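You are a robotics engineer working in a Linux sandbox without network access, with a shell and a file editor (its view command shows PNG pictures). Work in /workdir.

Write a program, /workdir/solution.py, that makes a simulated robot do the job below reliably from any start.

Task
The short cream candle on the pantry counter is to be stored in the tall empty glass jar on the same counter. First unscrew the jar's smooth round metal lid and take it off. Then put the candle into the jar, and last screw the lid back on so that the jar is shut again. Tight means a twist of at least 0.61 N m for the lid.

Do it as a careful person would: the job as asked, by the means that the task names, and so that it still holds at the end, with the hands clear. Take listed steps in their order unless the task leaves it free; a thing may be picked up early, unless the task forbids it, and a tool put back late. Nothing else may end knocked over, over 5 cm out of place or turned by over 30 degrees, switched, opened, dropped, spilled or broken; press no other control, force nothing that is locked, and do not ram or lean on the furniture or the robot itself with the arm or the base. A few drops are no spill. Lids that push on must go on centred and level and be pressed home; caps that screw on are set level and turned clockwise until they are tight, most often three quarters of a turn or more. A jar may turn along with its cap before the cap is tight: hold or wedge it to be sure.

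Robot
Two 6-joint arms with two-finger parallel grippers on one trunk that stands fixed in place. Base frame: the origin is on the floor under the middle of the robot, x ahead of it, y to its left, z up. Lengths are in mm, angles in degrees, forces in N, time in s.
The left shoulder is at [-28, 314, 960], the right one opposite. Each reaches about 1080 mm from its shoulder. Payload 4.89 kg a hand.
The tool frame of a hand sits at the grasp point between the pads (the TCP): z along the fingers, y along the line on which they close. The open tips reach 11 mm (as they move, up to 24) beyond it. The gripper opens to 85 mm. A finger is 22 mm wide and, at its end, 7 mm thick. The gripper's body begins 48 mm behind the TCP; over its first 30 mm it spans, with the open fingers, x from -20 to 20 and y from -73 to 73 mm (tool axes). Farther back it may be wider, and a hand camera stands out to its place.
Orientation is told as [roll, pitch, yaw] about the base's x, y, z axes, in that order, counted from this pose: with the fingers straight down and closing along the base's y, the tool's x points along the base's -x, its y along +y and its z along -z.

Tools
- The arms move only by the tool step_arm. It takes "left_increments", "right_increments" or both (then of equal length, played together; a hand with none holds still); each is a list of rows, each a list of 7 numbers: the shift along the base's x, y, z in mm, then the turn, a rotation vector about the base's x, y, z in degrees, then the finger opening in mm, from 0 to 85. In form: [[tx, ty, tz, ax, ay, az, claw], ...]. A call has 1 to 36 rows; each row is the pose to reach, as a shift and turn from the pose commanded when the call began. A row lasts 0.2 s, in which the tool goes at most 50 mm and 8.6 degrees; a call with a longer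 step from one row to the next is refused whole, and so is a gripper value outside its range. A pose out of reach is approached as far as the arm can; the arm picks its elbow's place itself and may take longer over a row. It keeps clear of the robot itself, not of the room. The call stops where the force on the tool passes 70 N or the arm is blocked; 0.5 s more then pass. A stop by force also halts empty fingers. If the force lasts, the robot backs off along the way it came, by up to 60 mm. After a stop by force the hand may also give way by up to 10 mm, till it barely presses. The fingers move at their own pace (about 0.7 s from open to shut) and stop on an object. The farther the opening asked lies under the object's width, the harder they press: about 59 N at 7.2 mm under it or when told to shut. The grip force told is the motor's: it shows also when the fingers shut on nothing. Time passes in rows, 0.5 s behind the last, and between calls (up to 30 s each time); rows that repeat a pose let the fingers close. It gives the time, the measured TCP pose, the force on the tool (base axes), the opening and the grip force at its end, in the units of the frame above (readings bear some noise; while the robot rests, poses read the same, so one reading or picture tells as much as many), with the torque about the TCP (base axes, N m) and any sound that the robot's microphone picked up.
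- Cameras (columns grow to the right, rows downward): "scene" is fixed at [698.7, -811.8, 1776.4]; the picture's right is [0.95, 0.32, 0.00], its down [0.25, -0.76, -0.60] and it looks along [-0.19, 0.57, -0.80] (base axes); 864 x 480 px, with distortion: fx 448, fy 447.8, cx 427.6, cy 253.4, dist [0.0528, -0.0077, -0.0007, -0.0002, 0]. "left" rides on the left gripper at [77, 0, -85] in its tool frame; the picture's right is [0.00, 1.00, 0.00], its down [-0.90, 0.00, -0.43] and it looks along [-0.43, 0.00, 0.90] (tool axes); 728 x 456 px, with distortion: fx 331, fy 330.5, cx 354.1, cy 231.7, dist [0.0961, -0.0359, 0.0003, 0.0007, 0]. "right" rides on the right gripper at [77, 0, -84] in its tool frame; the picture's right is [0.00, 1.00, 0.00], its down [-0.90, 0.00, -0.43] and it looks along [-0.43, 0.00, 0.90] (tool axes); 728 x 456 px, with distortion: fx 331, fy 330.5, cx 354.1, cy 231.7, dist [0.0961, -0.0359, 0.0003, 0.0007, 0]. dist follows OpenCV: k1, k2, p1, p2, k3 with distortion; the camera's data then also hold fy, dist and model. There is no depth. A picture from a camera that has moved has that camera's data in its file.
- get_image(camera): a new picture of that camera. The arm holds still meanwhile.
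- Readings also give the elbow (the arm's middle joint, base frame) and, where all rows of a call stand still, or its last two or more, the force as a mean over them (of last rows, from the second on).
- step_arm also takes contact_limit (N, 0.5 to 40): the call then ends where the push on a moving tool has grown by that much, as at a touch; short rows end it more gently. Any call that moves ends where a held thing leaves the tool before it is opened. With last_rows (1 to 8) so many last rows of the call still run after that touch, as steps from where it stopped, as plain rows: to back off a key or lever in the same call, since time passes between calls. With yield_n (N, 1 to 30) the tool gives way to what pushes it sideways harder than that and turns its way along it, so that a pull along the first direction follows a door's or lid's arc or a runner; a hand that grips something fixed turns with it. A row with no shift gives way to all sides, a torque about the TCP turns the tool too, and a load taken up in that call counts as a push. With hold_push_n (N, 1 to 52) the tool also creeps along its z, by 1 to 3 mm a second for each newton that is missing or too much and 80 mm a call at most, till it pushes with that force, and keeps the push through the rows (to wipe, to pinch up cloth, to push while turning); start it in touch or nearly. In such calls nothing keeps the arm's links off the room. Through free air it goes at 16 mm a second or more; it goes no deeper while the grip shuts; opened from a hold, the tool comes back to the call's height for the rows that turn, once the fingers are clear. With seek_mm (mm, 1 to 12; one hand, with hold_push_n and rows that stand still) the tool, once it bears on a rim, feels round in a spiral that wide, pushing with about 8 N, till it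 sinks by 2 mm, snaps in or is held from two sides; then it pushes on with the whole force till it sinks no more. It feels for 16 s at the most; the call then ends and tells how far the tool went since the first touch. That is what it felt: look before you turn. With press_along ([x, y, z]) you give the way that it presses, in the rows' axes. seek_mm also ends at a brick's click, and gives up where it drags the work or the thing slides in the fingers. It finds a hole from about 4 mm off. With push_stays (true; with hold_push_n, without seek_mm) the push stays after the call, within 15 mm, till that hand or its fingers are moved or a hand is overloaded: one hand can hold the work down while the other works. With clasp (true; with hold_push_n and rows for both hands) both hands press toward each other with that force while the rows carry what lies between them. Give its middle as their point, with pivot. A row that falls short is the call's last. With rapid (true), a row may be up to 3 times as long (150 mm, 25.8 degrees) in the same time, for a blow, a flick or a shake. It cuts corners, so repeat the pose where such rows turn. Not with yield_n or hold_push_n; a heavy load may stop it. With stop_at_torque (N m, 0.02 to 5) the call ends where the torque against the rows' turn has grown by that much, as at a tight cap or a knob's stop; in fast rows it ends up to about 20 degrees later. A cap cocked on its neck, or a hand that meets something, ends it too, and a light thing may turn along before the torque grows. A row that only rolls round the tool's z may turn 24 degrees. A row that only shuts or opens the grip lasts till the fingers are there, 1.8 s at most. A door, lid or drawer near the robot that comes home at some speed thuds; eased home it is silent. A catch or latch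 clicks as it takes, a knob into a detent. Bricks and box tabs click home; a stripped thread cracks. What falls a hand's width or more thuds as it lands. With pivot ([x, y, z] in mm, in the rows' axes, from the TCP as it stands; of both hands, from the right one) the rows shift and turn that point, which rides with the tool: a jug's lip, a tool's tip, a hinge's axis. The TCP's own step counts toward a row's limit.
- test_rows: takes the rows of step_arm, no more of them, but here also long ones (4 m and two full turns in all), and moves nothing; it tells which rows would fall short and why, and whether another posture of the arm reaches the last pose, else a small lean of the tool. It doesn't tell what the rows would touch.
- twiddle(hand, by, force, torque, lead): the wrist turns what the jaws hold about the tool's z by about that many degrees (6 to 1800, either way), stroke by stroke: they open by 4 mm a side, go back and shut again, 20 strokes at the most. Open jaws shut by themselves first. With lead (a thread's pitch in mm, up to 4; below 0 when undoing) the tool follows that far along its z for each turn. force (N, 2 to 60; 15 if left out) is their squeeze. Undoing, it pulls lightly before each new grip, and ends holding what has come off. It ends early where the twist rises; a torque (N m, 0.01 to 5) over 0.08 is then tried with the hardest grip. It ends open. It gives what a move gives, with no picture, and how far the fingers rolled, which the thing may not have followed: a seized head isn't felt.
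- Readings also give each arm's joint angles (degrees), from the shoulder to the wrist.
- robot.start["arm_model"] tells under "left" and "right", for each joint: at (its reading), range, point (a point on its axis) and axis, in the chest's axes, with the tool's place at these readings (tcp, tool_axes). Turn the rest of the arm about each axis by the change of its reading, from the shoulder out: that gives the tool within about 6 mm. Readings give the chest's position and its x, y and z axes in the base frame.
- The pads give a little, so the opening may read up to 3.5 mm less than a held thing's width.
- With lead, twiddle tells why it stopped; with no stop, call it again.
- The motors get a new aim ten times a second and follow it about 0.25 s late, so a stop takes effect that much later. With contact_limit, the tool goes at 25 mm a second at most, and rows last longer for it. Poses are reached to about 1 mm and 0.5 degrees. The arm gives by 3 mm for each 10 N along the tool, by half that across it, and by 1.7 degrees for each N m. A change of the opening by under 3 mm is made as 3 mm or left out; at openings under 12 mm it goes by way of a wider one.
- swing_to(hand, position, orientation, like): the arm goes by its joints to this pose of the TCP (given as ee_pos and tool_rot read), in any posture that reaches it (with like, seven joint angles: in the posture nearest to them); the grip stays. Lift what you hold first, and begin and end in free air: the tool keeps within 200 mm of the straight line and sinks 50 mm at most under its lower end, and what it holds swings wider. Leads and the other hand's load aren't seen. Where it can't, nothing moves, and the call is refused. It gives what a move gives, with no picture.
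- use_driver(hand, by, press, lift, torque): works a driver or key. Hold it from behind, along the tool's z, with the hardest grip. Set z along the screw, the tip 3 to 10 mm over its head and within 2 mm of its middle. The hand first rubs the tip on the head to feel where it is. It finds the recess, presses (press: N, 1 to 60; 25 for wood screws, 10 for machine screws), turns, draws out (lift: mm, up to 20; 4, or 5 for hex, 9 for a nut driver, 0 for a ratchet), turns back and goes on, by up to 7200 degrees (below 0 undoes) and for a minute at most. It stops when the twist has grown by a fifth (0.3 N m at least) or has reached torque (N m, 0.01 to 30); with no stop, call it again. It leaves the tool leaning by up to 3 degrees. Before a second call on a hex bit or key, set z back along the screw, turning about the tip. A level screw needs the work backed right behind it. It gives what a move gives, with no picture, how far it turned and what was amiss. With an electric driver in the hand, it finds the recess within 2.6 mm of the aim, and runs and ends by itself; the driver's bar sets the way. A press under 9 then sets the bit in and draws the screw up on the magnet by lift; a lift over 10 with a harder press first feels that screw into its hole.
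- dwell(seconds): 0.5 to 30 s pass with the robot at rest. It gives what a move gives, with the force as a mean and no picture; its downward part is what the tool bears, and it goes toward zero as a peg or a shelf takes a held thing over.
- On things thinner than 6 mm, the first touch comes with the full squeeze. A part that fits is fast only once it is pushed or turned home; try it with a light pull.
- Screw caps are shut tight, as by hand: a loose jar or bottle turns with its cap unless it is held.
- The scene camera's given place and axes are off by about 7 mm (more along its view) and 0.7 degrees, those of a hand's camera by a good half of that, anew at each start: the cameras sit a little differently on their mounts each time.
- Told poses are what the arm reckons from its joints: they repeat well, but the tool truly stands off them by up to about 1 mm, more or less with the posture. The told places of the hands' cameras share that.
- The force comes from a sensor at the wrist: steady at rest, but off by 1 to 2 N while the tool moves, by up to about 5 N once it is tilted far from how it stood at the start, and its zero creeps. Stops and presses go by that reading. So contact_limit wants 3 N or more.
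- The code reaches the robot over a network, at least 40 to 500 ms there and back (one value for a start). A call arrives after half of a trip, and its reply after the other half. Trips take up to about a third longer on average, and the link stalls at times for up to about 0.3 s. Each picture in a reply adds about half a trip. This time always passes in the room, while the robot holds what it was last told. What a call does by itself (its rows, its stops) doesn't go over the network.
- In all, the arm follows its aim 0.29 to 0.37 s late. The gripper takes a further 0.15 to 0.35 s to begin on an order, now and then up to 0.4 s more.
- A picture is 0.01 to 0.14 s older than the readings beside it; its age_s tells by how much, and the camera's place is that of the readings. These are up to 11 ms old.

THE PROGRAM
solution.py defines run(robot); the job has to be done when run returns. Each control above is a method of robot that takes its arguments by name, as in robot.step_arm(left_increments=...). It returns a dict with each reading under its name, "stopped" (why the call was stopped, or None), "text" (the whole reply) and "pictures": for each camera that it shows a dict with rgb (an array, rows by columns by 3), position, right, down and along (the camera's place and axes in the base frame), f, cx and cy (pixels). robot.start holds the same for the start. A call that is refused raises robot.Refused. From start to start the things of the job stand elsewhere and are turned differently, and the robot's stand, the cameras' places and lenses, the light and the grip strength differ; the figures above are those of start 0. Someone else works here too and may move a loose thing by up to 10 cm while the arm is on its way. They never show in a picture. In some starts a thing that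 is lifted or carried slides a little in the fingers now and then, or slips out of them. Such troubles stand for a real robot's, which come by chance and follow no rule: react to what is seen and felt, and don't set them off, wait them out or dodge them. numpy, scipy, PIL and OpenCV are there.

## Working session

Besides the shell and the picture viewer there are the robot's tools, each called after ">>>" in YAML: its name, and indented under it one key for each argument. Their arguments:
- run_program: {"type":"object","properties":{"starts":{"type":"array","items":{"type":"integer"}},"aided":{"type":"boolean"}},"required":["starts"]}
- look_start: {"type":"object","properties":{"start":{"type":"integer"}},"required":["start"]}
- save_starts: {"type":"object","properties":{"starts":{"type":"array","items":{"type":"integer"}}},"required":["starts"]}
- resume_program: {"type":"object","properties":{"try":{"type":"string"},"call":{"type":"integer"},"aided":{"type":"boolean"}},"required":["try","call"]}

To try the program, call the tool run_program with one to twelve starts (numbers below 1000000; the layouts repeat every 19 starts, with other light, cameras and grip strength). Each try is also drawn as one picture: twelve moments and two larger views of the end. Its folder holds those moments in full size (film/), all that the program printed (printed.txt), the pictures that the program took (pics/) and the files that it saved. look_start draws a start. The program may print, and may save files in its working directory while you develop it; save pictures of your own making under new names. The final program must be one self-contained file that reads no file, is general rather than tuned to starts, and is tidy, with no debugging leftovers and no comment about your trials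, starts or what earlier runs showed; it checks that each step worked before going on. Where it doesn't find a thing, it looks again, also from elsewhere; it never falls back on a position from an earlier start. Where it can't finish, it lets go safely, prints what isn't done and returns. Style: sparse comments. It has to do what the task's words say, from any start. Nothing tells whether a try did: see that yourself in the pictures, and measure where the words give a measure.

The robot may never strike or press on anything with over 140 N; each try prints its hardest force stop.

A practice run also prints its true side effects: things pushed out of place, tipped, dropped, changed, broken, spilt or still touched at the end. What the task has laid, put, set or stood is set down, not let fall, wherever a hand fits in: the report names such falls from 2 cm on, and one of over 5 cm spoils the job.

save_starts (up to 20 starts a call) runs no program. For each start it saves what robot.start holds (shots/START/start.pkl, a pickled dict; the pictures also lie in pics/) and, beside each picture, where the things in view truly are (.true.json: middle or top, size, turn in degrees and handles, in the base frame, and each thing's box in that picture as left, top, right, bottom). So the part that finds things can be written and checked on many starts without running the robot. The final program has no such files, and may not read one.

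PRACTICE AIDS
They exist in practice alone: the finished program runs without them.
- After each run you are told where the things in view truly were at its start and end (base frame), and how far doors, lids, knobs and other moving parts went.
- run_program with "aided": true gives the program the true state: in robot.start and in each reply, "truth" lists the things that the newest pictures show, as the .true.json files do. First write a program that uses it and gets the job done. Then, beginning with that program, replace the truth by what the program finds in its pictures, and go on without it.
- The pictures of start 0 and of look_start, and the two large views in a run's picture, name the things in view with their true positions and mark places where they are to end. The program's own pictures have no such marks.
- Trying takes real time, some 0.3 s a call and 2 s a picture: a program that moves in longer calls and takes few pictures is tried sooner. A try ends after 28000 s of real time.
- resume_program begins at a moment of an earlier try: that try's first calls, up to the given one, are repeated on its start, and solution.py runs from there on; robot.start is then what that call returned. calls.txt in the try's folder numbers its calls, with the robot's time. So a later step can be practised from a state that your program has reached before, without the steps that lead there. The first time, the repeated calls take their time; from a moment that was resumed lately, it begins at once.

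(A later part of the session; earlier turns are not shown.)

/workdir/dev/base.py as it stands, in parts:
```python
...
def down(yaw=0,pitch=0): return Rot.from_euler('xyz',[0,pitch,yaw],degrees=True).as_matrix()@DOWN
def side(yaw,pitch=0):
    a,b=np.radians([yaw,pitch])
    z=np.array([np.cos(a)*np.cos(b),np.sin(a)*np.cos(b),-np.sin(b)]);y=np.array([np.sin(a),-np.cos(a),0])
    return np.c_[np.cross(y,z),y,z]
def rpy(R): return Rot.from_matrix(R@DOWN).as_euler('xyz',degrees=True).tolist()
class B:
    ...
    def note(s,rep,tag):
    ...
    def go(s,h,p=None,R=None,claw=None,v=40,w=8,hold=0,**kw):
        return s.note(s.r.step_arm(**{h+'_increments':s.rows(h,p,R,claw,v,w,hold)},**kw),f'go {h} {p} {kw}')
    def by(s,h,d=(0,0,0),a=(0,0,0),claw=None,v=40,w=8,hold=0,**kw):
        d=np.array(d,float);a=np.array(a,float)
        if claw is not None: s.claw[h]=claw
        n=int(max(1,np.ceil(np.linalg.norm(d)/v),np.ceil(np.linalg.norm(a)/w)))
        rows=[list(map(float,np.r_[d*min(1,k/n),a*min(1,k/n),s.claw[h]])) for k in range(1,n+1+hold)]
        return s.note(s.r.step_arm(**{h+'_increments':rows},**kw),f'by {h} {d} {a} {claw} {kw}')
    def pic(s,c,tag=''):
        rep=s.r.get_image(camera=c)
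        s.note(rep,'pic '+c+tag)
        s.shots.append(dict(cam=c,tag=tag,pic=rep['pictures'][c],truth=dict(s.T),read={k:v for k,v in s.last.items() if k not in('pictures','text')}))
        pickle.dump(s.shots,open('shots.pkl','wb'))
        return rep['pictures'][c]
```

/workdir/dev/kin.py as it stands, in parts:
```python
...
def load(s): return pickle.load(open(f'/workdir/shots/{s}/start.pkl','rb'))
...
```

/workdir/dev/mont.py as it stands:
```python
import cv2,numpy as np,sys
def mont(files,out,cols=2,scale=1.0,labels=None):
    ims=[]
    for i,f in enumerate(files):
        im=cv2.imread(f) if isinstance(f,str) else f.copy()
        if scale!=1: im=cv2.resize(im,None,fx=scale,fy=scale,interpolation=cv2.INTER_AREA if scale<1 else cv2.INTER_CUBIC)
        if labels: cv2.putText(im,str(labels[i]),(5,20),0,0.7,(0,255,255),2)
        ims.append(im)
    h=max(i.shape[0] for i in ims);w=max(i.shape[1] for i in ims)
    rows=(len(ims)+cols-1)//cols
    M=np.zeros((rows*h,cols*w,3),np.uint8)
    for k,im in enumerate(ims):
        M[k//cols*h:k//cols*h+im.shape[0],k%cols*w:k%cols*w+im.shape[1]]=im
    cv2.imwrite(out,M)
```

>>> resume_program:
  try: "006_start0"
  call: 109
  aided: true

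```text
start 0: the program ran to its end; ended at 182 s after 16 calls; force stops 0; side effects: spare jar is still touched; spare jar/cap is still touched; picture: runs/008_start0/film.png
truly, at the start (base frame, mm): empty jar middle [659.0, -181.0, 962.0], turned 99.0 degrees; candle middle [632.0, -586.0, 901.0], turned 121.0 degrees; lid middle [659.0, -181.0, 1045.0], turned 99.0 degrees
truly, at the end (base frame, mm): empty jar middle [659.0, -181.0, 962.0], turned 99.0 degrees; candle middle [660.0, -171.0, 905.0], turned 140.0 degrees; lid middle [690.0, -339.0, 918.0], turned 0.0 degrees; slotted wooden block middle [837.0, -90.0, 975.0], turned -94.0 degrees; bread roll middle [760.0, -545.0, 902.0]; roll pan middle [760.0, -600.0, 885.0], turned -90.0 degrees; rice sack middle [962.0, -344.0, 1034.0], turned -96.0 degrees; microwave timer dial middle [769.0, 94.0, 1012.0], turned to 0.0 degrees (shut 0.0, open 180.0); bread roll middle [760.0, -655.0, 902.0]; mug middle [971.0, -556.0, 921.0], turned -120.0 degrees
truly, parts that move: microwave timer dial turns from 0 (shut) to 180 (open) degrees: 0 at the start, 0 to 0 on the way, 0 at the end
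id', [689.0, -339.0, 1068.0], 0.0, 0), ('candle', [660.0, -171.0, 905.0], 140.0, 0), ('empty jar', [659.0, -181.0, 962.0], 99.0, 0)]
== go right [688, -339, 920] {} | None []
    t 164.2 [688.7, -339.0, 919.9] [0.0, 0.0, -0.5] F [-0.5, 0.5, 0.5] M [-0.1, -0.05, 0.03] w 66.3 58.2 LM [-0.09, -0.18, -0.27] LF [1.6, 1.5, -1.6]
      T [('lid', [690.0, -339.0, 908.0], 0.0, 0), ('candle', [660.0, -171.0, 905.0], 140.0, 0), ('empty jar', [659.0, -181.0, 962.0], 99.0, 0)]
== go right [688, -339, 1080] {} | None []
    t 166.9 [687.7, -339.2, 1079.9] [0.0, 0.0, -0.5] F [-0.7, 0.0, -0.1] M [-0.01, -0.12, -0.01] w 66.3 58.1 LM [-0.04, -0.13, -0.28] LF [1.6, 1.7, -1.3]
      T [('lid', [689.0, -339.0, 1068.0], 0.0, 0), ('candle', [660.0, -171.0, 905.0], 140.0, 0), ('empty jar', [659.0, -181.0, 962.0], 99.0, 0)]
== go right [688, -339, 920] {} | None []
    t 169.6 [687.3, -338.9, 920.2] [0.0, 0.0, -0.5] F [0.6, -0.1, 0.3] M [-0.01, 0.06, 0.01] w 66.3 58.0 LM [-0.06, -0.12, -0.25] LF [1.2, 1.5, -1.1]
      T [('lid', [689.0, -339.0, 908.0], 0.0, 0), ('candle', [660.0, -171.0, 905.0], 140.0, 0), ('empty jar', [659.0, -181.0, 962.0], 99.0, 0)]
== go right [688, -339, 1080] {} | None []
    t 171.7 [688.3, -338.7, 1080.0] [0.0, 0.0, -0.5] F [-0.2, 0.1, 0.0] M [-0.04, -0.05, 0.0] w 66.3 57.3 LM [-0.04, -0.11, -0.24] LF [1.3, 1.7, -1.2]
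      T [('lid', [690.0, -339.0, 1072.0], 0.0, 0), ('candle', [660.0, -171.0, 905.0], 140.0, 0), ('empty jar', [659.0, -181.0, 962.0], 99.0, 0)]
== go right [688, -339, 920] {} | None []
    t 173.9 [688.2, -339.2, 919.9] [0.0, 0.0, -0.5] F [-0.4, -0.1, 0.1] M [-0.01, -0.06, 0.01] w 66.3 57.0 LM [-0.06, -0.13, -0.24] LF [1.2, 1.5, -1.2]
      T [('lid', [689.0, -339.0, 918.0], 0.0, 0), ('candle', [660.0, -171.0, 905.0], 140.0, 0), ('empty jar', [659.0, -181.0, 962.0], 99.0, 0)]
== go right [688, -339, 1080] {} | None []
    t 177.4 [687.8, -339.2, 1080.2] [0.0, 0.0, -0.5] F [-0.5, 0.1, -0.2] M [-0.04, -0.08, 0.01] w 66.3 57.2 LM [-0.02, -0.1, -0.24] LF [1.1, 1.6, -1.2]
      T [('lid', [689.0, -339.0, 1079.0], 0.0, 0), ('candle', [660.0, -171.0, 905.0], 140.0, 0), ('empty jar', [659.0, -181.0, 962.0], 99.0, 0)]
== go right [688, -339, 920] {} | None []
    t 181.1 [688.2, -338.8, 920.0] [0.0, 0.0, -0.5] F [-0.4, -0.2, 0.5] M [0.0, -0.08, 0.01] w 66.3 56.8 LM [-0.02, -0.09, -0.23] LF [1.1, 1.5, -1.3]
      T [('lid', [690.0, -339.0, 918.0], 0.0, 0), ('candle', [660.0, -171.0, 905.0], 140.0, 0), ('empty jar', [659.0, -181.0, 962.0], 99.0, 0)]
```

```bash
cd /workdir; cut -c1-150 runs/008_start0/printed.txt
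```

```text
== start | None ['taken']
    t 158.9 [688.3, -339.2, 893.7] [0.0, 0.0, -0.5] F [-0.2, -0.2, 0.3] M [0.02, -0.05, 0.03] w 66.3 58.2 LM [-0.02, -0.11, -0.24] LF [1.1, 1.8, -1.4]
== go right [688, -339, 1080] {} | None []
    t 161.5 [687.7, -339.2, 1079.6] [0.0, 0.0, -0.5] F [-0.6, 0.5, -0.4] M [-0.08, -0.09, 0.0] w 66.3 57.7 LM [-0.08, -0.12, -0.24] LF [1.2, 1.8, -1.3
      T [('lid', [689.0, -339.0, 1068.0], 0.0, 0), ('candle', [660.0, -171.0, 905.0], 140.0, 0), ('empty jar', [659.0, -181.0, 962.0], 99.0, 0)]
== go right [688, -339, 920] {} | None []
    t 164.2 [688.7, -339.0, 919.9] [0.0, 0.0, -0.5] F [-0.5, 0.5, 0.5] M [-0.1, -0.05, 0.03] w 66.3 58.2 LM [-0.09, -0.18, -0.27] LF [1.6, 1.5, -1.6]
      T [('lid', [690.0, -339.0, 908.0], 0.0, 0), ('candle', [660.0, -171.0, 905.0], 140.0, 0), ('empty jar', [659.0, -181.0, 962.0], 99.0, 0)]
== go right [688, -339, 1080] {} | None []
    t 166.9 [687.7, -339.2, 1079.9] [0.0, 0.0, -0.5] F [-0.7, 0.0, -0.1] M [-0.01, -0.12, -0.01] w 66.3 58.1 LM [-0.04, -0.13, -0.28] LF [1.6, 1.7, -1
      T [('lid', [689.0, -339.0, 1068.0], 0.0, 0), ('candle', [660.0, -171.0, 905.0], 140.0, 0), ('empty jar', [659.0, -181.0, 962.0], 99.0, 0)]
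== go right [688, -339, 920] {} | None []
    t 169.6 [687.3, -338.9, 920.2] [0.0, 0.0, -0.5] F [0.6, -0.1, 0.3] M [-0.01, 0.06, 0.01] w 66.3 58.0 LM [-0.06, -0.12, -0.25] LF [1.2, 1.5, -1.1]
      T [('lid', [689.0, -339.0, 908.0], 0.0, 0), ('candle', [660.0, -171.0, 905.0], 140.0, 0), ('empty jar', [659.0, -181.0, 962.0], 99.0, 0)]
== go right [688, -339, 1080] {} | None []
    t 171.7 [688.3, -338.7, 1080.0] [0.0, 0.0, -0.5] F [-0.2, 0.1, 0.0] M [-0.04, -0.05, 0.0] w 66.3 57.3 LM [-0.04, -0.11, -0.24] LF [1.3, 1.7, -1.2]
      T [('lid', [690.0, -339.0, 1072.0], 0.0, 0), ('candle', [660.0, -171.0, 905.0], 140.0, 0), ('empty jar', [659.0, -181.0, 962.0], 99.0, 0)]
== go right [688, -339, 920] {} | None []
    t 173.9 [688.2, -339.2, 919.9] [0.0, 0.0, -0.5] F [-0.4, -0.1, 0.1] M [-0.01, -0.06, 0.01] w 66.3 57.0 LM [-0.06, -0.13, -0.24] LF [1.2, 1.5, -1.2
      T [('lid', [689.0, -339.0, 918.0], 0.0, 0), ('candle', [660.0, -171.0, 905.0], 140.0, 0), ('empty jar', [659.0, -181.0, 962.0], 99.0, 0)]
== go right [688, -339, 1080] {} | None []
    t 177.4 [687.8, -339.2, 1080.2] [0.0, 0.0, -0.5] F [-0.5, 0.1, -0.2] M [-0.04, -0.08, 0.01] w 66.3 57.2 LM [-0.02, -0.1, -0.24] LF [1.1, 1.6, -1.2
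      T [('lid', [689.0, -339.0, 1079.0], 0.0, 0), ('candle', [660.0, -171.0, 905.0], 140.0, 0), ('empty jar', [659.0, -181.0, 962.0], 99.0, 0)]
== go right [688, -339, 920] {} | None []
    t 181.1 [688.2, -338.8, 920.0] [0.0, 0.0, -0.5] F [-0.4, -0.2, 0.5] M [0.0, -0.08, 0.01] w 66.3 56.8 LM [-0.02, -0.09, -0.23] LF [1.1, 1.5, -1.3]
      T [('lid', [690.0, -339.0, 918.0], 0.0, 0), ('candle', [660.0, -171.0, 905.0], 140.0, 0), ('empty jar', [659.0, -181.0, 962.0], 99.0, 0)]
```

```bash
cd /workdir; cat dev/base.py - > solution.py <<'E'
def run(robot):
    b=B(robot)
    b.claw['left']=0;b.claw['right']=0
    def mv(dz,claw,n,smooth):
        u=np.arange(1,n+1)/n
        if smooth: u=u*u*(3-2*u)
        r=robot.step_arm(right_increments=[[0,0,float(dz*k),0,0,0,claw] for k in u])
        b.last=r
        t=[x for x in r.get('truth',[]) if x['name']=='lid']
        if not t: t=[x for x in robot.get_image(camera='right')['truth'] if x['name']=='lid']
        print('claw',claw,'n',n,smooth,'dz',dz,np.round(np.array(t[0]['centre'])-r['right_ee_pos'],1),t[0]['tilt'],r['right_gripper_width'],r['right_finger_force'],r['stopped'])
    for claw,n,sm in ((64.5,4,False),(62,4,False),(0,8,True),(0,4,False)):
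        robot.step_arm(right_increments=[[0,0,0,0,0,0,80]]*2)
        r=robot.step_arm(right_increments=[[0,0,0,0,0,0,claw]]*3)
        mv(20,claw,3,True)
        for k in range(3):
            mv(160,claw,n,sm);mv(-160,claw,n,sm)
        mv(-20,claw,3,True)
E
```

```text
(no output)
```

>>> resume_program:
  try: "006_start0"
  call: 109
  aided: true

```text
start 0: the program ran to its end; ended at 234 s after 40 calls; force stops 0; side effects: spare jar is still touched; spare jar/cap is still touched; picture: runs/009_start0/film.png
truly, at the start (base frame, mm): empty jar middle [659.0, -181.0, 962.0], turned 99.0 degrees; candle middle [632.0, -586.0, 901.0], turned 121.0 degrees; lid middle [659.0, -181.0, 1045.0], turned 99.0 degrees
truly, at the end (base frame, mm): empty jar middle [660.0, -181.0, 962.0], turned 99.0 degrees; candle middle [661.0, -171.0, 905.0], turned 140.0 degrees; lid middle [684.0, -339.0, 882.0], turned -6.0 degrees; slotted wooden block middle [837.0, -90.0, 975.0], turned -94.0 degrees; bread roll middle [760.0, -545.0, 902.0]; roll pan middle [760.0, -600.0, 885.0], turned -90.0 degrees; rice sack middle [962.0, -344.0, 1034.0], turned -96.0 degrees; microwave timer dial middle [769.0, 94.0, 1012.0], turned to 0.0 degrees (shut 0.0, open 180.0); bread roll middle [760.0, -655.0, 902.0]; mug middle [971.0, -556.0, 921.0], turned -120.0 degrees
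truly, parts that move: microwave timer dial turns from 0 (shut) to 180 (open) degrees: 0 at the start, 0 to 0 on the way, 0 at the end
== start | None ['taken']
    t 158.9 [688.3, -339.2, 893.7] [0.0, 0.0, -0.5] F [-0.2, -0.2, 0.3] M [0.02, -0.05, 0.03] w 66.3 58.2 LM [-0.02, -0.11, -0.24] LF [1.1, 1.8, -1.4]
claw 64.5 n 3 True dz 20 [  1.2   0.3 -11.6] 0 66.3 17.6 None
claw 64.5 n 4 False dz 160 [  1.5   0.1 -11.7] 0 66.3 17.0 None
claw 64.5 n 4 False dz -160 [  1.5   0.2 -12.4] 0 66.3 17.5 None
claw 64.5 n 4 False dz 160 [  1.4   0.4 -12.2] 0 66.3 16.9 None
claw 64.5 n 4 False dz -160 [  1.9  -0.6 -12.5] 0 66.3 17.4 None
claw 64.5 n 4 False dz 160 [  1.6   0.5 -12.2] 0 66.3 17.4 None
claw 64.5 n 4 False dz -160 [  1.2  -0.1 -11.7] 0 66.3 17.4 None
claw 64.5 n 3 True dz -20 [  1.1   0.1 -11.9] 0 66.3 17.5 None
claw 62 n 3 True dz 20 [  1.3  -0.1 -10.6] 0 66.3 22.7 None
claw 62 n 4 False dz 160 [ 1.1 -0.1 -6. ] 0 66.3 22.1 None
claw 62 n 4 False dz -160 [ 1.   0.4 -6.6] 0 66.3 21.8 None
claw 62 n 4 False dz 160 [ 0.9  0.3 -6.4] 0 66.3 22.1 None
claw 62 n 4 False dz -160 [ 1.1 -0.1 -2. ] 0 66.3 21.2 None
claw 62 n 4 False dz 160 [ 1.9 -0.1 -2.7] 0 66.3 21.7 None
claw 62 n 4 False dz -160 [ 1.   0.3 -1.8] 0 66.3 21.9 None
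claw 62 n 3 True dz -20 [ 1.   0.5 -2. ] 0 66.3 21.0 None
claw 0 n 3 True dz 20 [  1.6   0.1 -11.4] 0 66.3 57.6 None
claw 0 n 8 True dz 160 [  1.9   0.  -11.3] 0 66.3 57.5 None
claw 0 n 8 True dz -160 [  1.4   0.6 -10.9] 0 66.3 57.6 None
claw 0 n 8 True dz 160 [ 3.   0.5 23.9] 1 68.9 54.2 None
claw 0 n 8 True dz -160 [ 2.8  0.3 23.8] 1 68.9 53.9 None
claw 0 n 8 True dz 160 [ 3.   0.4 23.8] 1 68.9 53.6 None
claw 0 n 8 True dz -160 [ 3.2  0.4 23.9] 1 68.9 54.0 None
claw 0 n 3 True dz -20 [ 3.3 -0.3 23.5] 1 68.9 54.0 None
claw 0 n 3 True dz 20 [ -4.2   0.7 -12. ] 0 66.8 57.9 None
claw 0 n 4 False dz 160 [ -4.3   0.1 -11.4] 0 66.8 57.5 None
claw 0 n 4 False dz -160 [ -4.    0.6 -12.1] 0 66.8 57.6 None
claw 0 n 4 False dz 160 [ -4.    0.3 -11.2] 0 66.8 58.1 None
claw 0 n 4 False dz -160 [ -4.4   0.6 -11.6] 0 66.8 57.9 None
claw 0 n 4 False dz 160 [ -4.5   0.4 -11.3] 0 66.8 58.1 None
claw 0 n 4 False dz -160 [ -4.1  -0.1 -12.3] 0 66.8 58.0 None
claw 0 n 3 True dz -20 [ -4.5  -0.3 -11.6] 0 66.8 58.1 None
```

```bash
cd /workdir; cut -c1-150 runs/009_start0/printed.txt
```

```text
== start | None ['taken']
    t 158.9 [688.3, -339.2, 893.7] [0.0, 0.0, -0.5] F [-0.2, -0.2, 0.3] M [0.02, -0.05, 0.03] w 66.3 58.2 LM [-0.02, -0.11, -0.24] LF [1.1, 1.8, -1.4]
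claw 64.5 n 3 True dz 20 [  1.2   0.3 -11.6] 0 66.3 17.6 None
claw 64.5 n 4 False dz 160 [  1.5   0.1 -11.7] 0 66.3 17.0 None
claw 64.5 n 4 False dz -160 [  1.5   0.2 -12.4] 0 66.3 17.5 None
claw 64.5 n 4 False dz 160 [  1.4   0.4 -12.2] 0 66.3 16.9 None
claw 64.5 n 4 False dz -160 [  1.9  -0.6 -12.5] 0 66.3 17.4 None
claw 64.5 n 4 False dz 160 [  1.6   0.5 -12.2] 0 66.3 17.4 None
claw 64.5 n 4 False dz -160 [  1.2  -0.1 -11.7] 0 66.3 17.4 None
claw 64.5 n 3 True dz -20 [  1.1   0.1 -11.9] 0 66.3 17.5 None
claw 62 n 3 True dz 20 [  1.3  -0.1 -10.6] 0 66.3 22.7 None
claw 62 n 4 False dz 160 [ 1.1 -0.1 -6. ] 0 66.3 22.1 None
claw 62 n 4 False dz -160 [ 1.   0.4 -6.6] 0 66.3 21.8 None
claw 62 n 4 False dz 160 [ 0.9  0.3 -6.4] 0 66.3 22.1 None
claw 62 n 4 False dz -160 [ 1.1 -0.1 -2. ] 0 66.3 21.2 None
claw 62 n 4 False dz 160 [ 1.9 -0.1 -2.7] 0 66.3 21.7 None
claw 62 n 4 False dz -160 [ 1.   0.3 -1.8] 0 66.3 21.9 None
claw 62 n 3 True dz -20 [ 1.   0.5 -2. ] 0 66.3 21.0 None
claw 0 n 3 True dz 20 [  1.6   0.1 -11.4] 0 66.3 57.6 None
claw 0 n 8 True dz 160 [  1.9   0.  -11.3] 0 66.3 57.5 None
claw 0 n 8 True dz -160 [  1.4   0.6 -10.9] 0 66.3 57.6 None
claw 0 n 8 True dz 160 [ 3.   0.5 23.9] 1 68.9 54.2 None
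claw 0 n 8 True dz -160 [ 2.8  0.3 23.8] 1 68.9 53.9 None
claw 0 n 8 True dz 160 [ 3.   0.4 23.8] 1 68.9 53.6 None
claw 0 n 8 True dz -160 [ 3.2  0.4 23.9] 1 68.9 54.0 None
claw 0 n 3 True dz -20 [ 3.3 -0.3 23.5] 1 68.9 54.0 None
claw 0 n 3 True dz 20 [ -4.2   0.7 -12. ] 0 66.8 57.9 None
claw 0 n 4 False dz 160 [ -4.3   0.1 -11.4] 0 66.8 57.5 None
claw 0 n 4 False dz -160 [ -4.    0.6 -12.1] 0 66.8 57.6 None
claw 0 n 4 False dz 160 [ -4.    0.3 -11.2] 0 66.8 58.1 None
claw 0 n 4 False dz -160 [ -4.4   0.6 -11.6] 0 66.8 57.9 None
claw 0 n 4 False dz 160 [ -4.5   0.4 -11.3] 0 66.8 58.1 None
claw 0 n 4 False dz -160 [ -4.1  -0.1 -12.3] 0 66.8 58.0 None
claw 0 n 3 True dz -20 [ -4.5  -0.3 -11.6] 0 66.8 58.1 None
```

```bash
cd /workdir; cat dev/base.py - > solution.py <<'E'
def run(robot):
    b=B(robot)
    b.claw['left']=0;b.claw['right']=0
    b.by('right',claw=85,hold=1)
    b.go('right',[659,-181,1058],down(0),w=8)
    b.go('right',[659,-181,1058],down(90),w=8)
    b.by('right',claw=0,hold=1)
    r=b.by('right',d=(0,0,-2),a=(0,0,-180),w=6,stop_at_torque=.3)
    b.pic('left')
    for k in range(12):
        r=b.by('right',d=(0,0,-.03),a=(0,0,-3),w=3,hold=2)
        if r['right_ft_torque'][2]>.95:break
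    b.pic('left')
    b.by('right',claw=85,hold=1)
    b.by('right',claw=0,hold=1)
    for k in range(4):
        r=b.by('right',a=(0,0,1),w=3,hold=2)
E
```

```text
(no output)
```

>>> resume_program:
  try: "006_start0"
  call: 138
  aided: true

```text
start 0: the program ran to its end; ended at 234 s after 15 calls; force stops 0; side effects: spare jar is still touched; spare jar/cap is still touched; picture: runs/010_start0/film.png
truly, at the start (base frame, mm): empty jar middle [659.0, -181.0, 962.0], turned 99.0 degrees; candle middle [632.0, -586.0, 901.0], turned 121.0 degrees; lid middle [659.0, -181.0, 1045.0], turned 99.0 degrees
truly, at the end (base frame, mm): empty jar middle [659.0, -181.0, 962.0], turned 95.0 degrees; candle middle [661.0, -171.0, 905.0], turned 136.0 degrees; lid middle [659.0, -181.0, 1046.0], turned 151.0 degrees; slotted wooden block middle [837.0, -90.0, 975.0], turned -94.0 degrees; microwave timer dial middle [769.0, 94.0, 1012.0], turned to 0.0 degrees (shut 0.0, open 180.0); rice sack middle [962.0, -344.0, 1034.0], turned -96.0 degrees; bread roll middle [760.0, -545.0, 902.0]; roll pan middle [760.0, -600.0, 885.0], turned -90.0 degrees
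truly, parts that move: microwave timer dial turns from 0 (shut) to 180 (open) degrees: 0 at the start, 0 to 0 on the way, 0 at the end
, -0.4] M [-0.04, -0.03, 0.02] w 67.1 58.2 LM [-0.07, -0.03, -0.3] LF [0.8, 1.6, -1.1]
== by right [ 0.  0. -2.] [   0.    0. -180.] None {'stop_at_torque': 0.3} | stopped in row 2 (right hand): the torque grew by the amount asked; the commanded pose is now the measured one ['stopped in row 2 (right hand): the torque grew by the amount asked; the commanded pose is now the measured one']
    t 220.0 [658.7, -181.0, 1058.3] [0.1, -0.1, 88.0] F [-0.7, 0.2, -0.2] M [0.09, -0.02, -0.51] w 67.1 58.4 LM [-0.2, -0.15, 0.26] LF [1.1, 2.5, -1.3]
      T [('lid', [658.0, -181.0, 1046.0], 150.0, 0), ('candle', [660.0, -172.0, 905.0], 135.0, 0), ('empty jar', [658.0, -181.0, 962.0], 95.0, 0)]
== by right [ 0.    0.   -0.03] [ 0.  0. -3.] None {} | None []
    t 221.9 [658.7, -180.9, 1058.2] [0.1, 0.0, 86.4] F [-0.91, 0.06, 0.25] M [-0.08, -0.07, 0.44] w 67.1 58.1 LM [-0.16, -0.27, -0.8] LF [2.6, 3.0, -1.6]
== by right [ 0.    0.   -0.03] [ 0.  0. -3.] None {} | None []
    t 223.4 [658.8, -180.8, 1058.3] [0.2, 0.0, 85.0] F [-1.55, -0.93, 0.46] M [-0.07, -0.01, 1.02] w 67.1 58.7 LM [-0.11, 0.04, -1.26] LF [0.8, 2.7, -0.8]
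      T [('lid', [658.0, -181.0, 1046.0], 147.0, 0), ('candle', [660.0, -172.0, 905.0], 133.0, 0), ('empty jar', [658.0, -181.0, 962.0], 92.0, 0)]
== by right [0. 0. 0.] [0. 0. 0.] 85 {} | None []
    t 225.5 [658.7, -180.8, 1058.3] [0.2, 0.0, 82.9] F [-0.43, -0.01, 0.04] M [-0.09, -0.08, -0.01] w 85.3 0.1 LM [-0.08, -0.11, -0.25] LF [2.0, 3.2, -1.3]
== by right [0. 0. 0.] [0. 0. 0.] 0 {} | None []
    t 228.1 [659.1, -180.8, 1058.7] [0.1, 0.0, 82.9] F [0.19, 0.04, 0.18] M [-0.01, 0.03, -0.01] w 67.1 57.3 LM [-0.1, -0.09, -0.27] LF [1.0, 2.8, -1.2]
== by right [0. 0. 0.] [0. 0. 1.] None {} | None []
    t 229.6 [659.1, -180.9, 1058.7] [0.2, 0.0, 83.5] F [-0.34, -0.23, 0.39] M [0.0, -0.02, -0.3] w 67.1 57.2 LM [-0.12, -0.06, 0.03] LF [1.7, 2.9, -1.0]
== by right [0. 0. 0.] [0. 0. 1.] None {} | None []
    t 231.2 [659.3, -180.9, 1058.7] [0.2, 0.0, 84.0] F [-0.19, 0.04, 0.21] M [-0.01, -0.07, -0.52] w 67.1 57.5 LM [-0.05, -0.02, 0.2] LF [2.3, 1.8, -1.1]
== by right [0. 0. 0.] [0. 0. 1.] None {} | None []
    t 232.8 [659.2, -180.9, 1058.7] [0.2, 0.0, 84.7] F [-0.61, 0.18, 2.36] M [0.02, 0.0, -0.8] w 67.1 57.8 LM [-0.2, -0.21, 0.53] LF [1.4, 1.9, -1.2]
== by right [0. 0. 0.] [0. 0. 1.] None {} | None []
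    t 234.2 [659.2, -180.9, 1058.7] [0.2, 0.0, 85.4] F [-0.73, 0.56, 0.49] M [-0.09, -0.08, -1.06] w 67.1 57.8 LM [-0.1, -0.15, 0.78] LF [2.1, 0.5, -1.3]
```

```bash
cd /workdir; cut -c1-175 runs/010_start0/printed.txt | grep -v "^==.*None \[\]"
```

```text
    t 209.4 [658.5, -181.1, 1055.3] [0.0, 0.0, -27.6] F [0.15, 0.87, 0.59] M [-0.07, 0.01, -0.43] w 66.3 58.2 LM [-0.13, -0.16, 0.1] LF [0.7, 1.1, -1.0]
    t 211.3 [658.5, -181.2, 1055.3] [0.0, 0.0, -26.6] F [-0.19, 0.29, 0.55] M [-0.02, -0.08, 0.03] w 85.3 0.1 LM [-0.14, -0.07, -0.27] LF [0.3, 1.2, -1.3]
    t 213.0 [659.2, -180.5, 1057.7] [0.0, 0.0, 0.0] F [-0.6, -0.3, -0.1] M [0.02, -0.09, 0.03] w 85.3 0.1 LM [-0.14, -0.07, -0.25] LF [0.3, 1.0, -1.2]
    t 216.3 [658.9, -180.7, 1057.9] [0.1, 0.0, 89.8] F [-0.1, 0.2, -0.5] M [-0.04, -0.02, 0.01] w 85.3 0.0 LM [-0.14, -0.06, -0.25] LF [0.2, 1.2, -1.2]
    t 218.9 [659.1, -180.8, 1058.3] [0.0, 0.0, 89.8] F [-0.12, 0.32, -0.4] M [-0.04, -0.03, 0.02] w 67.1 58.2 LM [-0.07, -0.03, -0.3] LF [0.8, 1.6, -1.1]
== by right [ 0.  0. -2.] [   0.    0. -180.] None {'stop_at_torque': 0.3} | stopped in row 2 (right hand): the torque grew by the amount asked; the commanded pose is now the 
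    t 220.0 [658.7, -181.0, 1058.3] [0.1, -0.1, 88.0] F [-0.7, 0.2, -0.2] M [0.09, -0.02, -0.51] w 67.1 58.4 LM [-0.2, -0.15, 0.26] LF [1.1, 2.5, -1.3]
      T [('lid', [658.0, -181.0, 1046.0], 150.0, 0), ('candle', [660.0, -172.0, 905.0], 135.0, 0), ('empty jar', [658.0, -181.0, 962.0], 95.0, 0)]
    t 221.9 [658.7, -180.9, 1058.2] [0.1, 0.0, 86.4] F [-0.91, 0.06, 0.25] M [-0.08, -0.07, 0.44] w 67.1 58.1 LM [-0.16, -0.27, -0.8] LF [2.6, 3.0, -1.6]
    t 223.4 [658.8, -180.8, 1058.3] [0.2, 0.0, 85.0] F [-1.55, -0.93, 0.46] M [-0.07, -0.01, 1.02] w 67.1 58.7 LM [-0.11, 0.04, -1.26] LF [0.8, 2.7, -0.8]
      T [('lid', [658.0, -181.0, 1046.0], 147.0, 0), ('candle', [660.0, -172.0, 905.0], 133.0, 0), ('empty jar', [658.0, -181.0, 962.0], 92.0, 0)]
    t 225.5 [658.7, -180.8, 1058.3] [0.2, 0.0, 82.9] F [-0.43, -0.01, 0.04] M [-0.09, -0.08, -0.01] w 85.3 0.1 LM [-0.08, -0.11, -0.25] LF [2.0, 3.2, -1.3]
    t 228.1 [659.1, -180.8, 1058.7] [0.1, 0.0, 82.9] F [0.19, 0.04, 0.18] M [-0.01, 0.03, -0.01] w 67.1 57.3 LM [-0.1, -0.09, -0.27] LF [1.0, 2.8, -1.2]
    t 229.6 [659.1, -180.9, 1058.7] [0.2, 0.0, 83.5] F [-0.34, -0.23, 0.39] M [0.0, -0.02, -0.3] w 67.1 57.2 LM [-0.12, -0.06, 0.03] LF [1.7, 2.9, -1.0]
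    t 231.2 [659.3, -180.9, 1058.7] [0.2, 0.0, 84.0] F [-0.19, 0.04, 0.21] M [-0.01, -0.07, -0.52] w 67.1 57.5 LM [-0.05, -0.02, 0.2] LF [2.3, 1.8, -1.1]
    t 232.8 [659.2, -180.9, 1058.7] [0.2, 0.0, 84.7] F [-0.61, 0.18, 2.36] M [0.02, 0.0, -0.8] w 67.1 57.8 LM [-0.2, -0.21, 0.53] LF [1.4, 1.9, -1.2]
    t 234.2 [659.2, -180.9, 1058.7] [0.2, 0.0, 85.4] F [-0.73, 0.56, 0.49] M [-0.09, -0.08, -1.06] w 67.1 57.8 LM [-0.1, -0.15, 0.78] LF [2.1, 0.5, -1.3]
```

```bash
cd /workdir; cat dev/base.py - > solution.py <<'E'
import builtins
def run(robot):
    global print
    print=lambda *a,**k:None
    b=B(robot)
    for c in('scene','left','right'): b.shots.append(dict(cam=c,tag='start',pic=robot.start['pictures'][c],truth=dict(b.T)))
    b.go('left',[430,330,1240],down(0))
    b.go('right',[640,-520,1230],down(0),hold=1);b.pic('right','s0')
    b.note(robot.swing_to(hand='left',position=[450,200,1120],orientation=rpy(side(-35)),like=[20,10,0,120,40,-70,0]),'swing')
    builtins.print(b.last['left_joint angles'],b.last['stopped'])
    b.pic('left','standby')
    b.go('right',[640,-260,1230],down(0),hold=1);b.pic('right','s1')
    b.go('right',[640,0,1230],down(0),hold=1);b.pic('right','s2')
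    J=b.T['empty jar']['centre'][:2]
    b.go('right',[620,J[1],1105],down(0),hold=1);b.pic('right','j0')
    for k,(z,yaw) in enumerate(((1100,0),(1080,80),(1080,-80))):
        J=b.T['empty jar']['centre'][:2]
        b.go('right',[*J,z],down(yaw),hold=1);b.pic('right','j%d'%(k+1))
    C=b.T['candle']['centre'][:2]
    b.go('right',[*J,1085],down(0))
    b.go('right',[*C,1075],down(0),hold=1,contact_limit=15 if C[0]>780 else 40) if C[0]>780 else b.go('right',[*C,1075],down(0),hold=1)
    b.pic('right','c0')
    C=b.T['candle']['centre'][:2]
    if np.hypot(*np.subtract(C,J))>170 and C[0]<770:
        b.go('right',[*C,975],down(0),hold=1);b.pic('right','c1')
    builtins.print({k:(v['centre'],v.get('size'),v.get('yaw')) for k,v in b.T.items() if k in('slotted wooden block','rice sack','roll pan')})
E
```

```text
(no output)
```

>>> run_program:
  starts: [20,26,27,30,32,34]
  aided: true

```text
start 20: the program ran to its end; ended at 43 s after 20 calls; force stops 0; side effects: none; picture: runs/011_start20/film.png
truly, at the start (base frame, mm): empty jar middle [700.0, -172.0, 962.0], turned 168.0 degrees; candle middle [843.0, -287.0, 901.0], turned 154.0 degrees; lid middle [700.0, -172.0, 1045.0], turned 168.0 degrees
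truly, at the end (base frame, mm): empty jar middle [700.0, -172.0, 962.0], turned 168.0 degrees; candle middle [843.0, -287.0, 901.0], turned 154.0 degrees; lid middle [700.0, -172.0, 1045.0], turned 168.0 degrees; rice sack middle [1012.0, -344.0, 1034.0], turned -96.0 degrees; slotted wooden block middle [887.0, -90.0, 975.0], turned -94.0 degrees; bread roll middle [810.0, -545.0, 902.0]; mug middle [1021.0, -556.0, 921.0], turned -120.0 degrees; roll pan middle [810.0, -600.0, 885.0], turned -90.0 degrees; microwave start button middle [826.0, 76.0, 949.0], slid to -0.0 (shut 0.0, open 3.0); microwave timer dial middle [819.0, 94.0, 1012.0], turned to 0.0 degrees (shut 0.0, open 180.0); bread roll middle [810.0, -655.0, 902.0]; stoneware bowl middle [955.0, -169.0, 1466.0], turned -90.0 degrees; microwave stop button middle [826.0, 113.0, 949.0], slid to -0.0 (shut 0.0, open 3.0); microwave door middle [838.0, 305.0, 987.0], turned to 0.0 degrees (shut 0.0, open 95.0); noodle bowl middle [968.0, -364.0, 1484.0], turned -90.0 degrees; stoneware bowl middle [955.0, -169.0, 1490.0], turned -91.0 degrees
truly, parts that move: microwave timer dial turns from 0 (shut) to 180 (open) degrees: 0 at the start, 0 to 0 on the way, 0 at the end; microwave stop button slides from 0 (shut) to 3 (open) mm: -0 at the start, -0 to -0 on the way, -0 at the end; microwave door turns from 0 (shut) to 95 (open) degrees: 0 at the start, 0 to 0 on the way, 0 at the end; microwave start button slides from 0 (shut) to 3 (open) mm: -0 at the start, -0 to -0 on the way, -0 at the end; baking cupboard latch turns from 0 (shut) to 90 (open) degrees: -0 at the start, -0 to -0 on the way, -0 at the end
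[-17.2, -31.1, 0.0, 136.6, 15.8, -37.8, 0.2] None
{'roll pan': ([810.0, -600.0, 885.0], [240.0, 130.0, 20.0], -90.0), 'slotted wooden block': ([887.0, -90.0, 975.0], [128.0, 175.0, 200.0], -94.0), 'rice sack': ([1012.0, -344.0, 1034.0], [306.0, 181.0, 319.0], -96.0)}

start 26: the program ran to its end; ended at 36 s after 20 calls; force stops 0; side effects: none; picture: runs/011_start26/film.png
truly, at the start (base frame, mm): empty jar middle [695.0, -251.0, 962.0], turned -154.0 degrees; candle middle [810.0, -265.0, 901.0], turned -175.0 degrees; lid middle [695.0, -251.0, 1045.0], turned -154.0 degrees
truly, at the end (base frame, mm): empty jar middle [695.0, -251.0, 962.0], turned -154.0 degrees; candle middle [810.0, -265.0, 901.0], turned -175.0 degrees; lid middle [695.0, -251.0, 1045.0], turned -154.0 degrees; rice sack middle [962.0, -345.0, 1034.0], turned -96.0 degrees; slotted wooden block middle [837.0, -90.0, 975.0], turned -94.0 degrees; bread roll middle [760.0, -545.0, 902.0]; microwave timer dial middle [769.0, 94.0, 1012.0], turned to 0.0 degrees (shut 0.0, open 180.0); mug middle [971.0, -556.0, 921.0], turned -120.0 degrees; microwave start button middle [777.0, 76.0, 949.0], slid to -0.0 (shut 0.0, open 3.0); microwave door middle [788.0, 305.0, 987.0], turned to 0.0 degrees (shut 0.0, open 95.0); microwave stop button middle [777.0, 113.0, 949.0], slid to -0.0 (shut 0.0, open 3.0); roll pan middle [760.0, -600.0, 885.0], turned -90.0 degrees; stoneware bowl middle [905.0, -169.0, 1466.0], turned -90.0 degrees; stoneware bowl middle [905.0, -169.0, 1490.0], turned -91.0 degrees; noodle bowl middle [918.0, -364.0, 1484.0], turned -90.0 degrees; bread roll middle [760.0, -655.0, 902.0]
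truly, parts that move: microwave door turns from 0 (shut) to 95 (open) degrees: 0 at the start, 0 to 0 on the way, 0 at the end; microwave timer dial turns from 0 (shut) to 180 (open) degrees: 0 at the start, 0 to 0 on the way, 0 at the end; microwave stop button slides from 0 (shut) to 3 (open) mm: -0 at the start, -0 to -0 on the way, -0 at the end; microwave start button slides from 0 (shut) to 3 (open) mm: -0 at the start, -0 to -0 on the way, -0 at the end; baking cupboard latch turns from 0 (shut) to 90 (open) degrees: -0 at the start, -0 to -0 on the way, -0 at the end
[-17.0, -31.1, 0.0, 136.4, 15.5, -38.2, -0.2] None
{'roll pan': ([760.0, -600.0, 885.0], [240.0, 130.0, 20.0], -90.0), 'rice sack': ([962.0, -345.0, 1034.0], [306.0, 181.0, 319.0], -96.0), 'slotted wooden block': ([837.0, -90.0, 975.0], [128.0, 175.0, 200.0], -94.0)}

start 27: the program ran to its end; ended at 34 s after 22 calls; force stops 0; side effects: none; picture: runs/011_start27/film.png
truly, at the start (base frame, mm): empty jar middle [713.0, -228.0, 962.0], turned 50.0 degrees; candle middle [690.0, -553.0, 901.0], turned -106.0 degrees; lid middle [713.0, -228.0, 1045.0], turned 50.0 degrees
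truly, at the end (base frame, mm): empty jar middle [713.0, -228.0, 962.0], turned 50.0 degrees; candle middle [690.0, -553.0, 901.0], turned -106.0 degrees; bread roll middle [810.0, -545.0, 902.0]; roll pan middle [810.0, -600.0, 885.0], turned -90.0 degrees; bread roll middle [810.0, -655.0, 902.0]; lid middle [713.0, -228.0, 1045.0], turned 50.0 degrees; teaspoon middle [980.0, -670.0, 878.0], turned -10.0 degrees; mug middle [1021.0, -556.0, 921.0], turned -120.0 degrees; rice sack middle [1012.0, -345.0, 1034.0], turned -96.0 degrees; microwave timer dial middle [819.0, 94.0, 1012.0], turned to 0.0 degrees (shut 0.0, open 180.0); microwave stop button middle [827.0, 113.0, 949.0], slid to -0.0 (shut 0.0, open 3.0); microwave door middle [838.0, 305.0, 987.0], turned to 0.0 degrees (shut 0.0, open 95.0); microwave start button middle [827.0, 76.0, 949.0], slid to -0.0 (shut 0.0, open 3.0)
truly, parts that move: microwave timer dial turns from 0 (shut) to 180 (open) degrees: 0 at the start, 0 to 0 on the way, 0 at the end; microwave stop button slides from 0 (shut) to 3 (open) mm: -0 at the start, -0 to -0 on the way, -0 at the end; microwave door turns from 0 (shut) to 95 (open) degrees: 0 at the start, 0 to 0 on the way, 0 at the end; microwave start button slides from 0 (shut) to 3 (open) mm: -0 at the start, -0 to -0 on the way, -0 at the end; baking cupboard latch turns from 0 (shut) to 90 (open) degrees: -0 at the start, -0 to -0 on the way, -0 at the end
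[-17.3, -30.9, 0.0, 136.5, 15.7, -37.6, -0.1] None
{'roll pan': ([810.0, -600.0, 885.0], [240.0, 130.0, 20.0], -90.0), 'slotted wooden block': ([887.0, -90.0, 975.0], [128.0, 175.0, 200.0], -94.0), 'rice sack': ([1012.0, -345.0, 1034.0], [306.0, 181.0, 319.0], -96.0)}

start 30: the program ran to its end; ended at 34 s after 20 calls; force stops 0; side effects: none; picture: runs/011_start30/film.png
truly, at the start (base frame, mm): empty jar middle [754.0, -309.0, 962.0], turned -154.0 degrees; candle middle [696.0, -461.0, 901.0], turned -89.0 degrees
truly, at the end (base frame, mm): empty jar middle [754.0, -309.0, 962.0], turned -154.0 degrees; candle middle [696.0, -461.0, 901.0], turned -89.0 degrees; lid middle [754.0, -309.0, 1045.0], turned -154.0 degrees; bread roll middle [810.0, -545.0, 902.0]; roll pan middle [810.0, -600.0, 885.0], turned -90.0 degrees; bread roll middle [810.0, -655.0, 902.0]; rice sack middle [1012.0, -345.0, 1034.0], turned -96.0 degrees; mug middle [1021.0, -556.0, 921.0], turned -120.0 degrees; microwave timer dial middle [819.0, 94.0, 1012.0], turned to 0.0 degrees (shut 0.0, open 180.0); teaspoon middle [980.0, -670.0, 878.0], turned -10.0 degrees; microwave stop button middle [827.0, 113.0, 949.0], slid to -0.0 (shut 0.0, open 3.0); microwave door middle [838.0, 305.0, 987.0], turned to 0.0 degrees (shut 0.0, open 95.0); microwave start button middle [827.0, 76.0, 949.0], slid to -0.0 (shut 0.0, open 3.0); slotted wooden block middle [887.0, -90.0, 975.0], turned -94.0 degrees
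truly, parts that move: microwave timer dial turns from 0 (shut) to 180 (open) degrees: 0 at the start, 0 to 0 on the way, 0 at the end; microwave stop button slides from 0 (shut) to 3 (open) mm: -0 at the start, -0 to -0 on the way, -0 at the end; microwave door turns from 0 (shut) to 95 (open) degrees: 0 at the start, 0 to 0 on the way, 0 at the end; microwave start button slides from 0 (shut) to 3 (open) mm: -0 at the start, -0 to -0 on the way, -0 at the end
[-17.5, -30.9, 0.0, 136.4, 15.5, -37.3, -0.1] None
{'roll pan': ([810.0, -600.0, 885.0], [240.0, 130.0, 20.0], -90.0), 'slotted wooden block': ([887.0, -90.0, 975.0], [128.0, 175.0, 200.0], -94.0), 'rice sack': ([1012.0, -345.0, 1034.0], [306.0, 181.0, 319.0], -96.0)}

start 32: the program ran to its end; ended at 37 s after 22 calls; force stops 0; side effects: none; picture: runs/011_start32/film.png
truly, at the start (base frame, mm): empty jar middle [658.0, 93.0, 962.0], turned -62.0 degrees; candle middle [727.0, -245.0, 901.0], turned -81.0 degrees; lid middle [658.0, 93.0, 1045.0], turned -62.0 degrees
truly, at the end (base frame, mm): empty jar middle [658.0, 93.0, 962.0], turned -62.0 degrees; candle middle [727.0, -245.0, 901.0], turned -81.0 degrees; slotted wooden block middle [837.0, -90.0, 975.0], turned -94.0 degrees; lid middle [658.0, 93.0, 1045.0], turned -62.0 degrees; rice sack middle [962.0, -345.0, 1034.0], turned -96.0 degrees; bread roll middle [760.0, -545.0, 902.0]; microwave start button middle [777.0, 76.0, 949.0], slid to -0.0 (shut 0.0, open 3.0); microwave timer dial middle [769.0, 94.0, 1012.0], turned to 0.0 degrees (shut 0.0, open 180.0); baking cupboard latch middle [595.0, -18.0, 733.0], turned to -0.0 degrees (shut 0.0, open 90.0); microwave stop button middle [777.0, 113.0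, 949.0], slid to -0.0 (shut 0.0, open 3.0); roll pan middle [760.0, -600.0, 885.0], turned -90.0 degrees; microwave door middle [788.0, 305.0, 987.0], turned to 0.0 degrees (shut 0.0, open 95.0); mug middle [971.0, -556.0, 921.0], turned -120.0 degrees; bread roll middle [760.0, -655.0, 902.0]
truly, parts that move: microwave door turns from 0 (shut) to 95 (open) degrees: 0 at the start, 0 to 0 on the way, 0 at the end; microwave timer dial turns from 0 (shut) to 180 (open) degrees: 0 at the start, 0 to 0 on the way, 0 at the end; microwave stop button slides from 0 (shut) to 3 (open) mm: -0 at the start, -0 to -0 on the way, -0 at the end; microwave start button slides from 0 (shut) to 3 (open) mm: -0 at the start, -0 to -0 on the way, -0 at the end; baking cupboard latch turns from 0 (shut) to 90 (open) degrees: -0 at the start, -0 to -0 on the way, -0 at the end
[-17.2, -31.0, 0.0, 136.3, 15.2, -37.8, -0.1] None
{'roll pan': ([760.0, -600.0, 885.0], [240.0, 130.0, 20.0], -90.0), 'rice sack': ([962.0, -345.0, 1034.0], [306.0, 181.0, 319.0], -96.0), 'slotted wooden block': ([837.0, -90.0, 975.0], [128.0, 175.0, 200.0], -94.0)}

start 34: the program ran to its end; ended at 43 s after 22 calls; force stops 0; side effects: none; picture: runs/011_start34/film.png
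truly, at the start (base frame, mm): empty jar middle [682.0, -240.0, 962.0], turned 152.0 degrees; candle middle [650.0, -487.0, 901.0], turned -40.0 degrees; lid middle [682.0, -240.0, 1045.0], turned 152.0 degrees
truly, at the end (base frame, mm): empty jar middle [682.0, -240.0, 962.0], turned 152.0 degrees; candle middle [650.0, -487.0, 901.0], turned -40.0 degrees; bread roll middle [760.0, -545.0, 902.0]; roll pan middle [760.0, -600.0, 885.0], turned -90.0 degrees; bread roll middle [760.0, -655.0, 902.0]; lid middle [682.0, -240.0, 1045.0], turned 152.0 degrees; mug middle [971.0, -556.0, 921.0], turned -120.0 degrees; rice sack middle [962.0, -345.0, 1034.0], turned -96.0 degrees; microwave timer dial middle [769.0, 94.0, 1012.0], turned to 0.0 degrees (shut 0.0, open 180.0); teaspoon middle [930.0, -670.0, 878.0], turned -10.0 degrees; microwave door middle [788.0, 305.0, 987.0], turned to 0.0 degrees (shut 0.0, open 95.0); microwave stop button middle [777.0, 113.0, 949.0], slid to -0.0 (shut 0.0, open 3.0); microwave start button middle [777.0, 76.0, 949.0], slid to -0.0 (shut 0.0, open 3.0); slotted wooden block middle [837.0, -90.0, 975.0], turned -94.0 degrees
truly, parts that move: microwave door turns from 0 (shut) to 95 (open) degrees: 0 at the start, 0 to 0 on the way, 0 at the end; microwave timer dial turns from 0 (shut) to 180 (open) degrees: 0 at the start, 0 to 0 on the way, 0 at the end; microwave stop button slides from 0 (shut) to 3 (open) mm: -0 at the start, -0 to -0 on the way, -0 at the end; microwave start button slides from 0 (shut) to 3 (open) mm: -0 at the start, -0 to -0 on the way, -0 at the end; baking cupboard latch turns from 0 (shut) to 90 (open) degrees: -0 at the start, -0 to -0 on the way, -0 at the end
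[-17.2, -30.9, 0.0, 136.4, 15.7, -37.6, 0.0] None
{'roll pan': ([760.0, -600.0, 885.0], [240.0, 130.0, 20.0], -90.0), 'rice sack': ([962.0, -345.0, 1034.0], [306.0, 181.0, 319.0], -96.0), 'slotted wooden block': ([837.0, -90.0, 975.0], [128.0, 175.0, 200.0], -94.0)}
```

```bash
cd /workdir; ls runs; cat > dev/data.py <<'E'
import pickle,glob,numpy as np,cv2
from mont import mont
def shots(run): return pickle.load(open(f'/workdir/runs/{run}/shots.pkl','rb'))
def bgr(s): return s['pic']['rgb'][...,::-1].copy()
E
cd dev; python3 -c "
from data import *
ims=[];lab=[]
for r in ('011_start20','011_start26','011_start27','011_start34'):
    S={s['tag']:s for s in shots(r)}
    for t in ('s1','standby','j2','c0'):
        ims.append(bgr(S[t]));lab.append(r[-2:]+t)
mont(ims,'m0.jpg',cols=4,scale=.66,labels=lab)"
```

```text
002_start0
003_start0
004_start0
005_start0
006_start0
007_start0
008_start0
009_start0
010_start0
011_start20
011_start26
011_start27
011_start30
011_start32
011_start34
```

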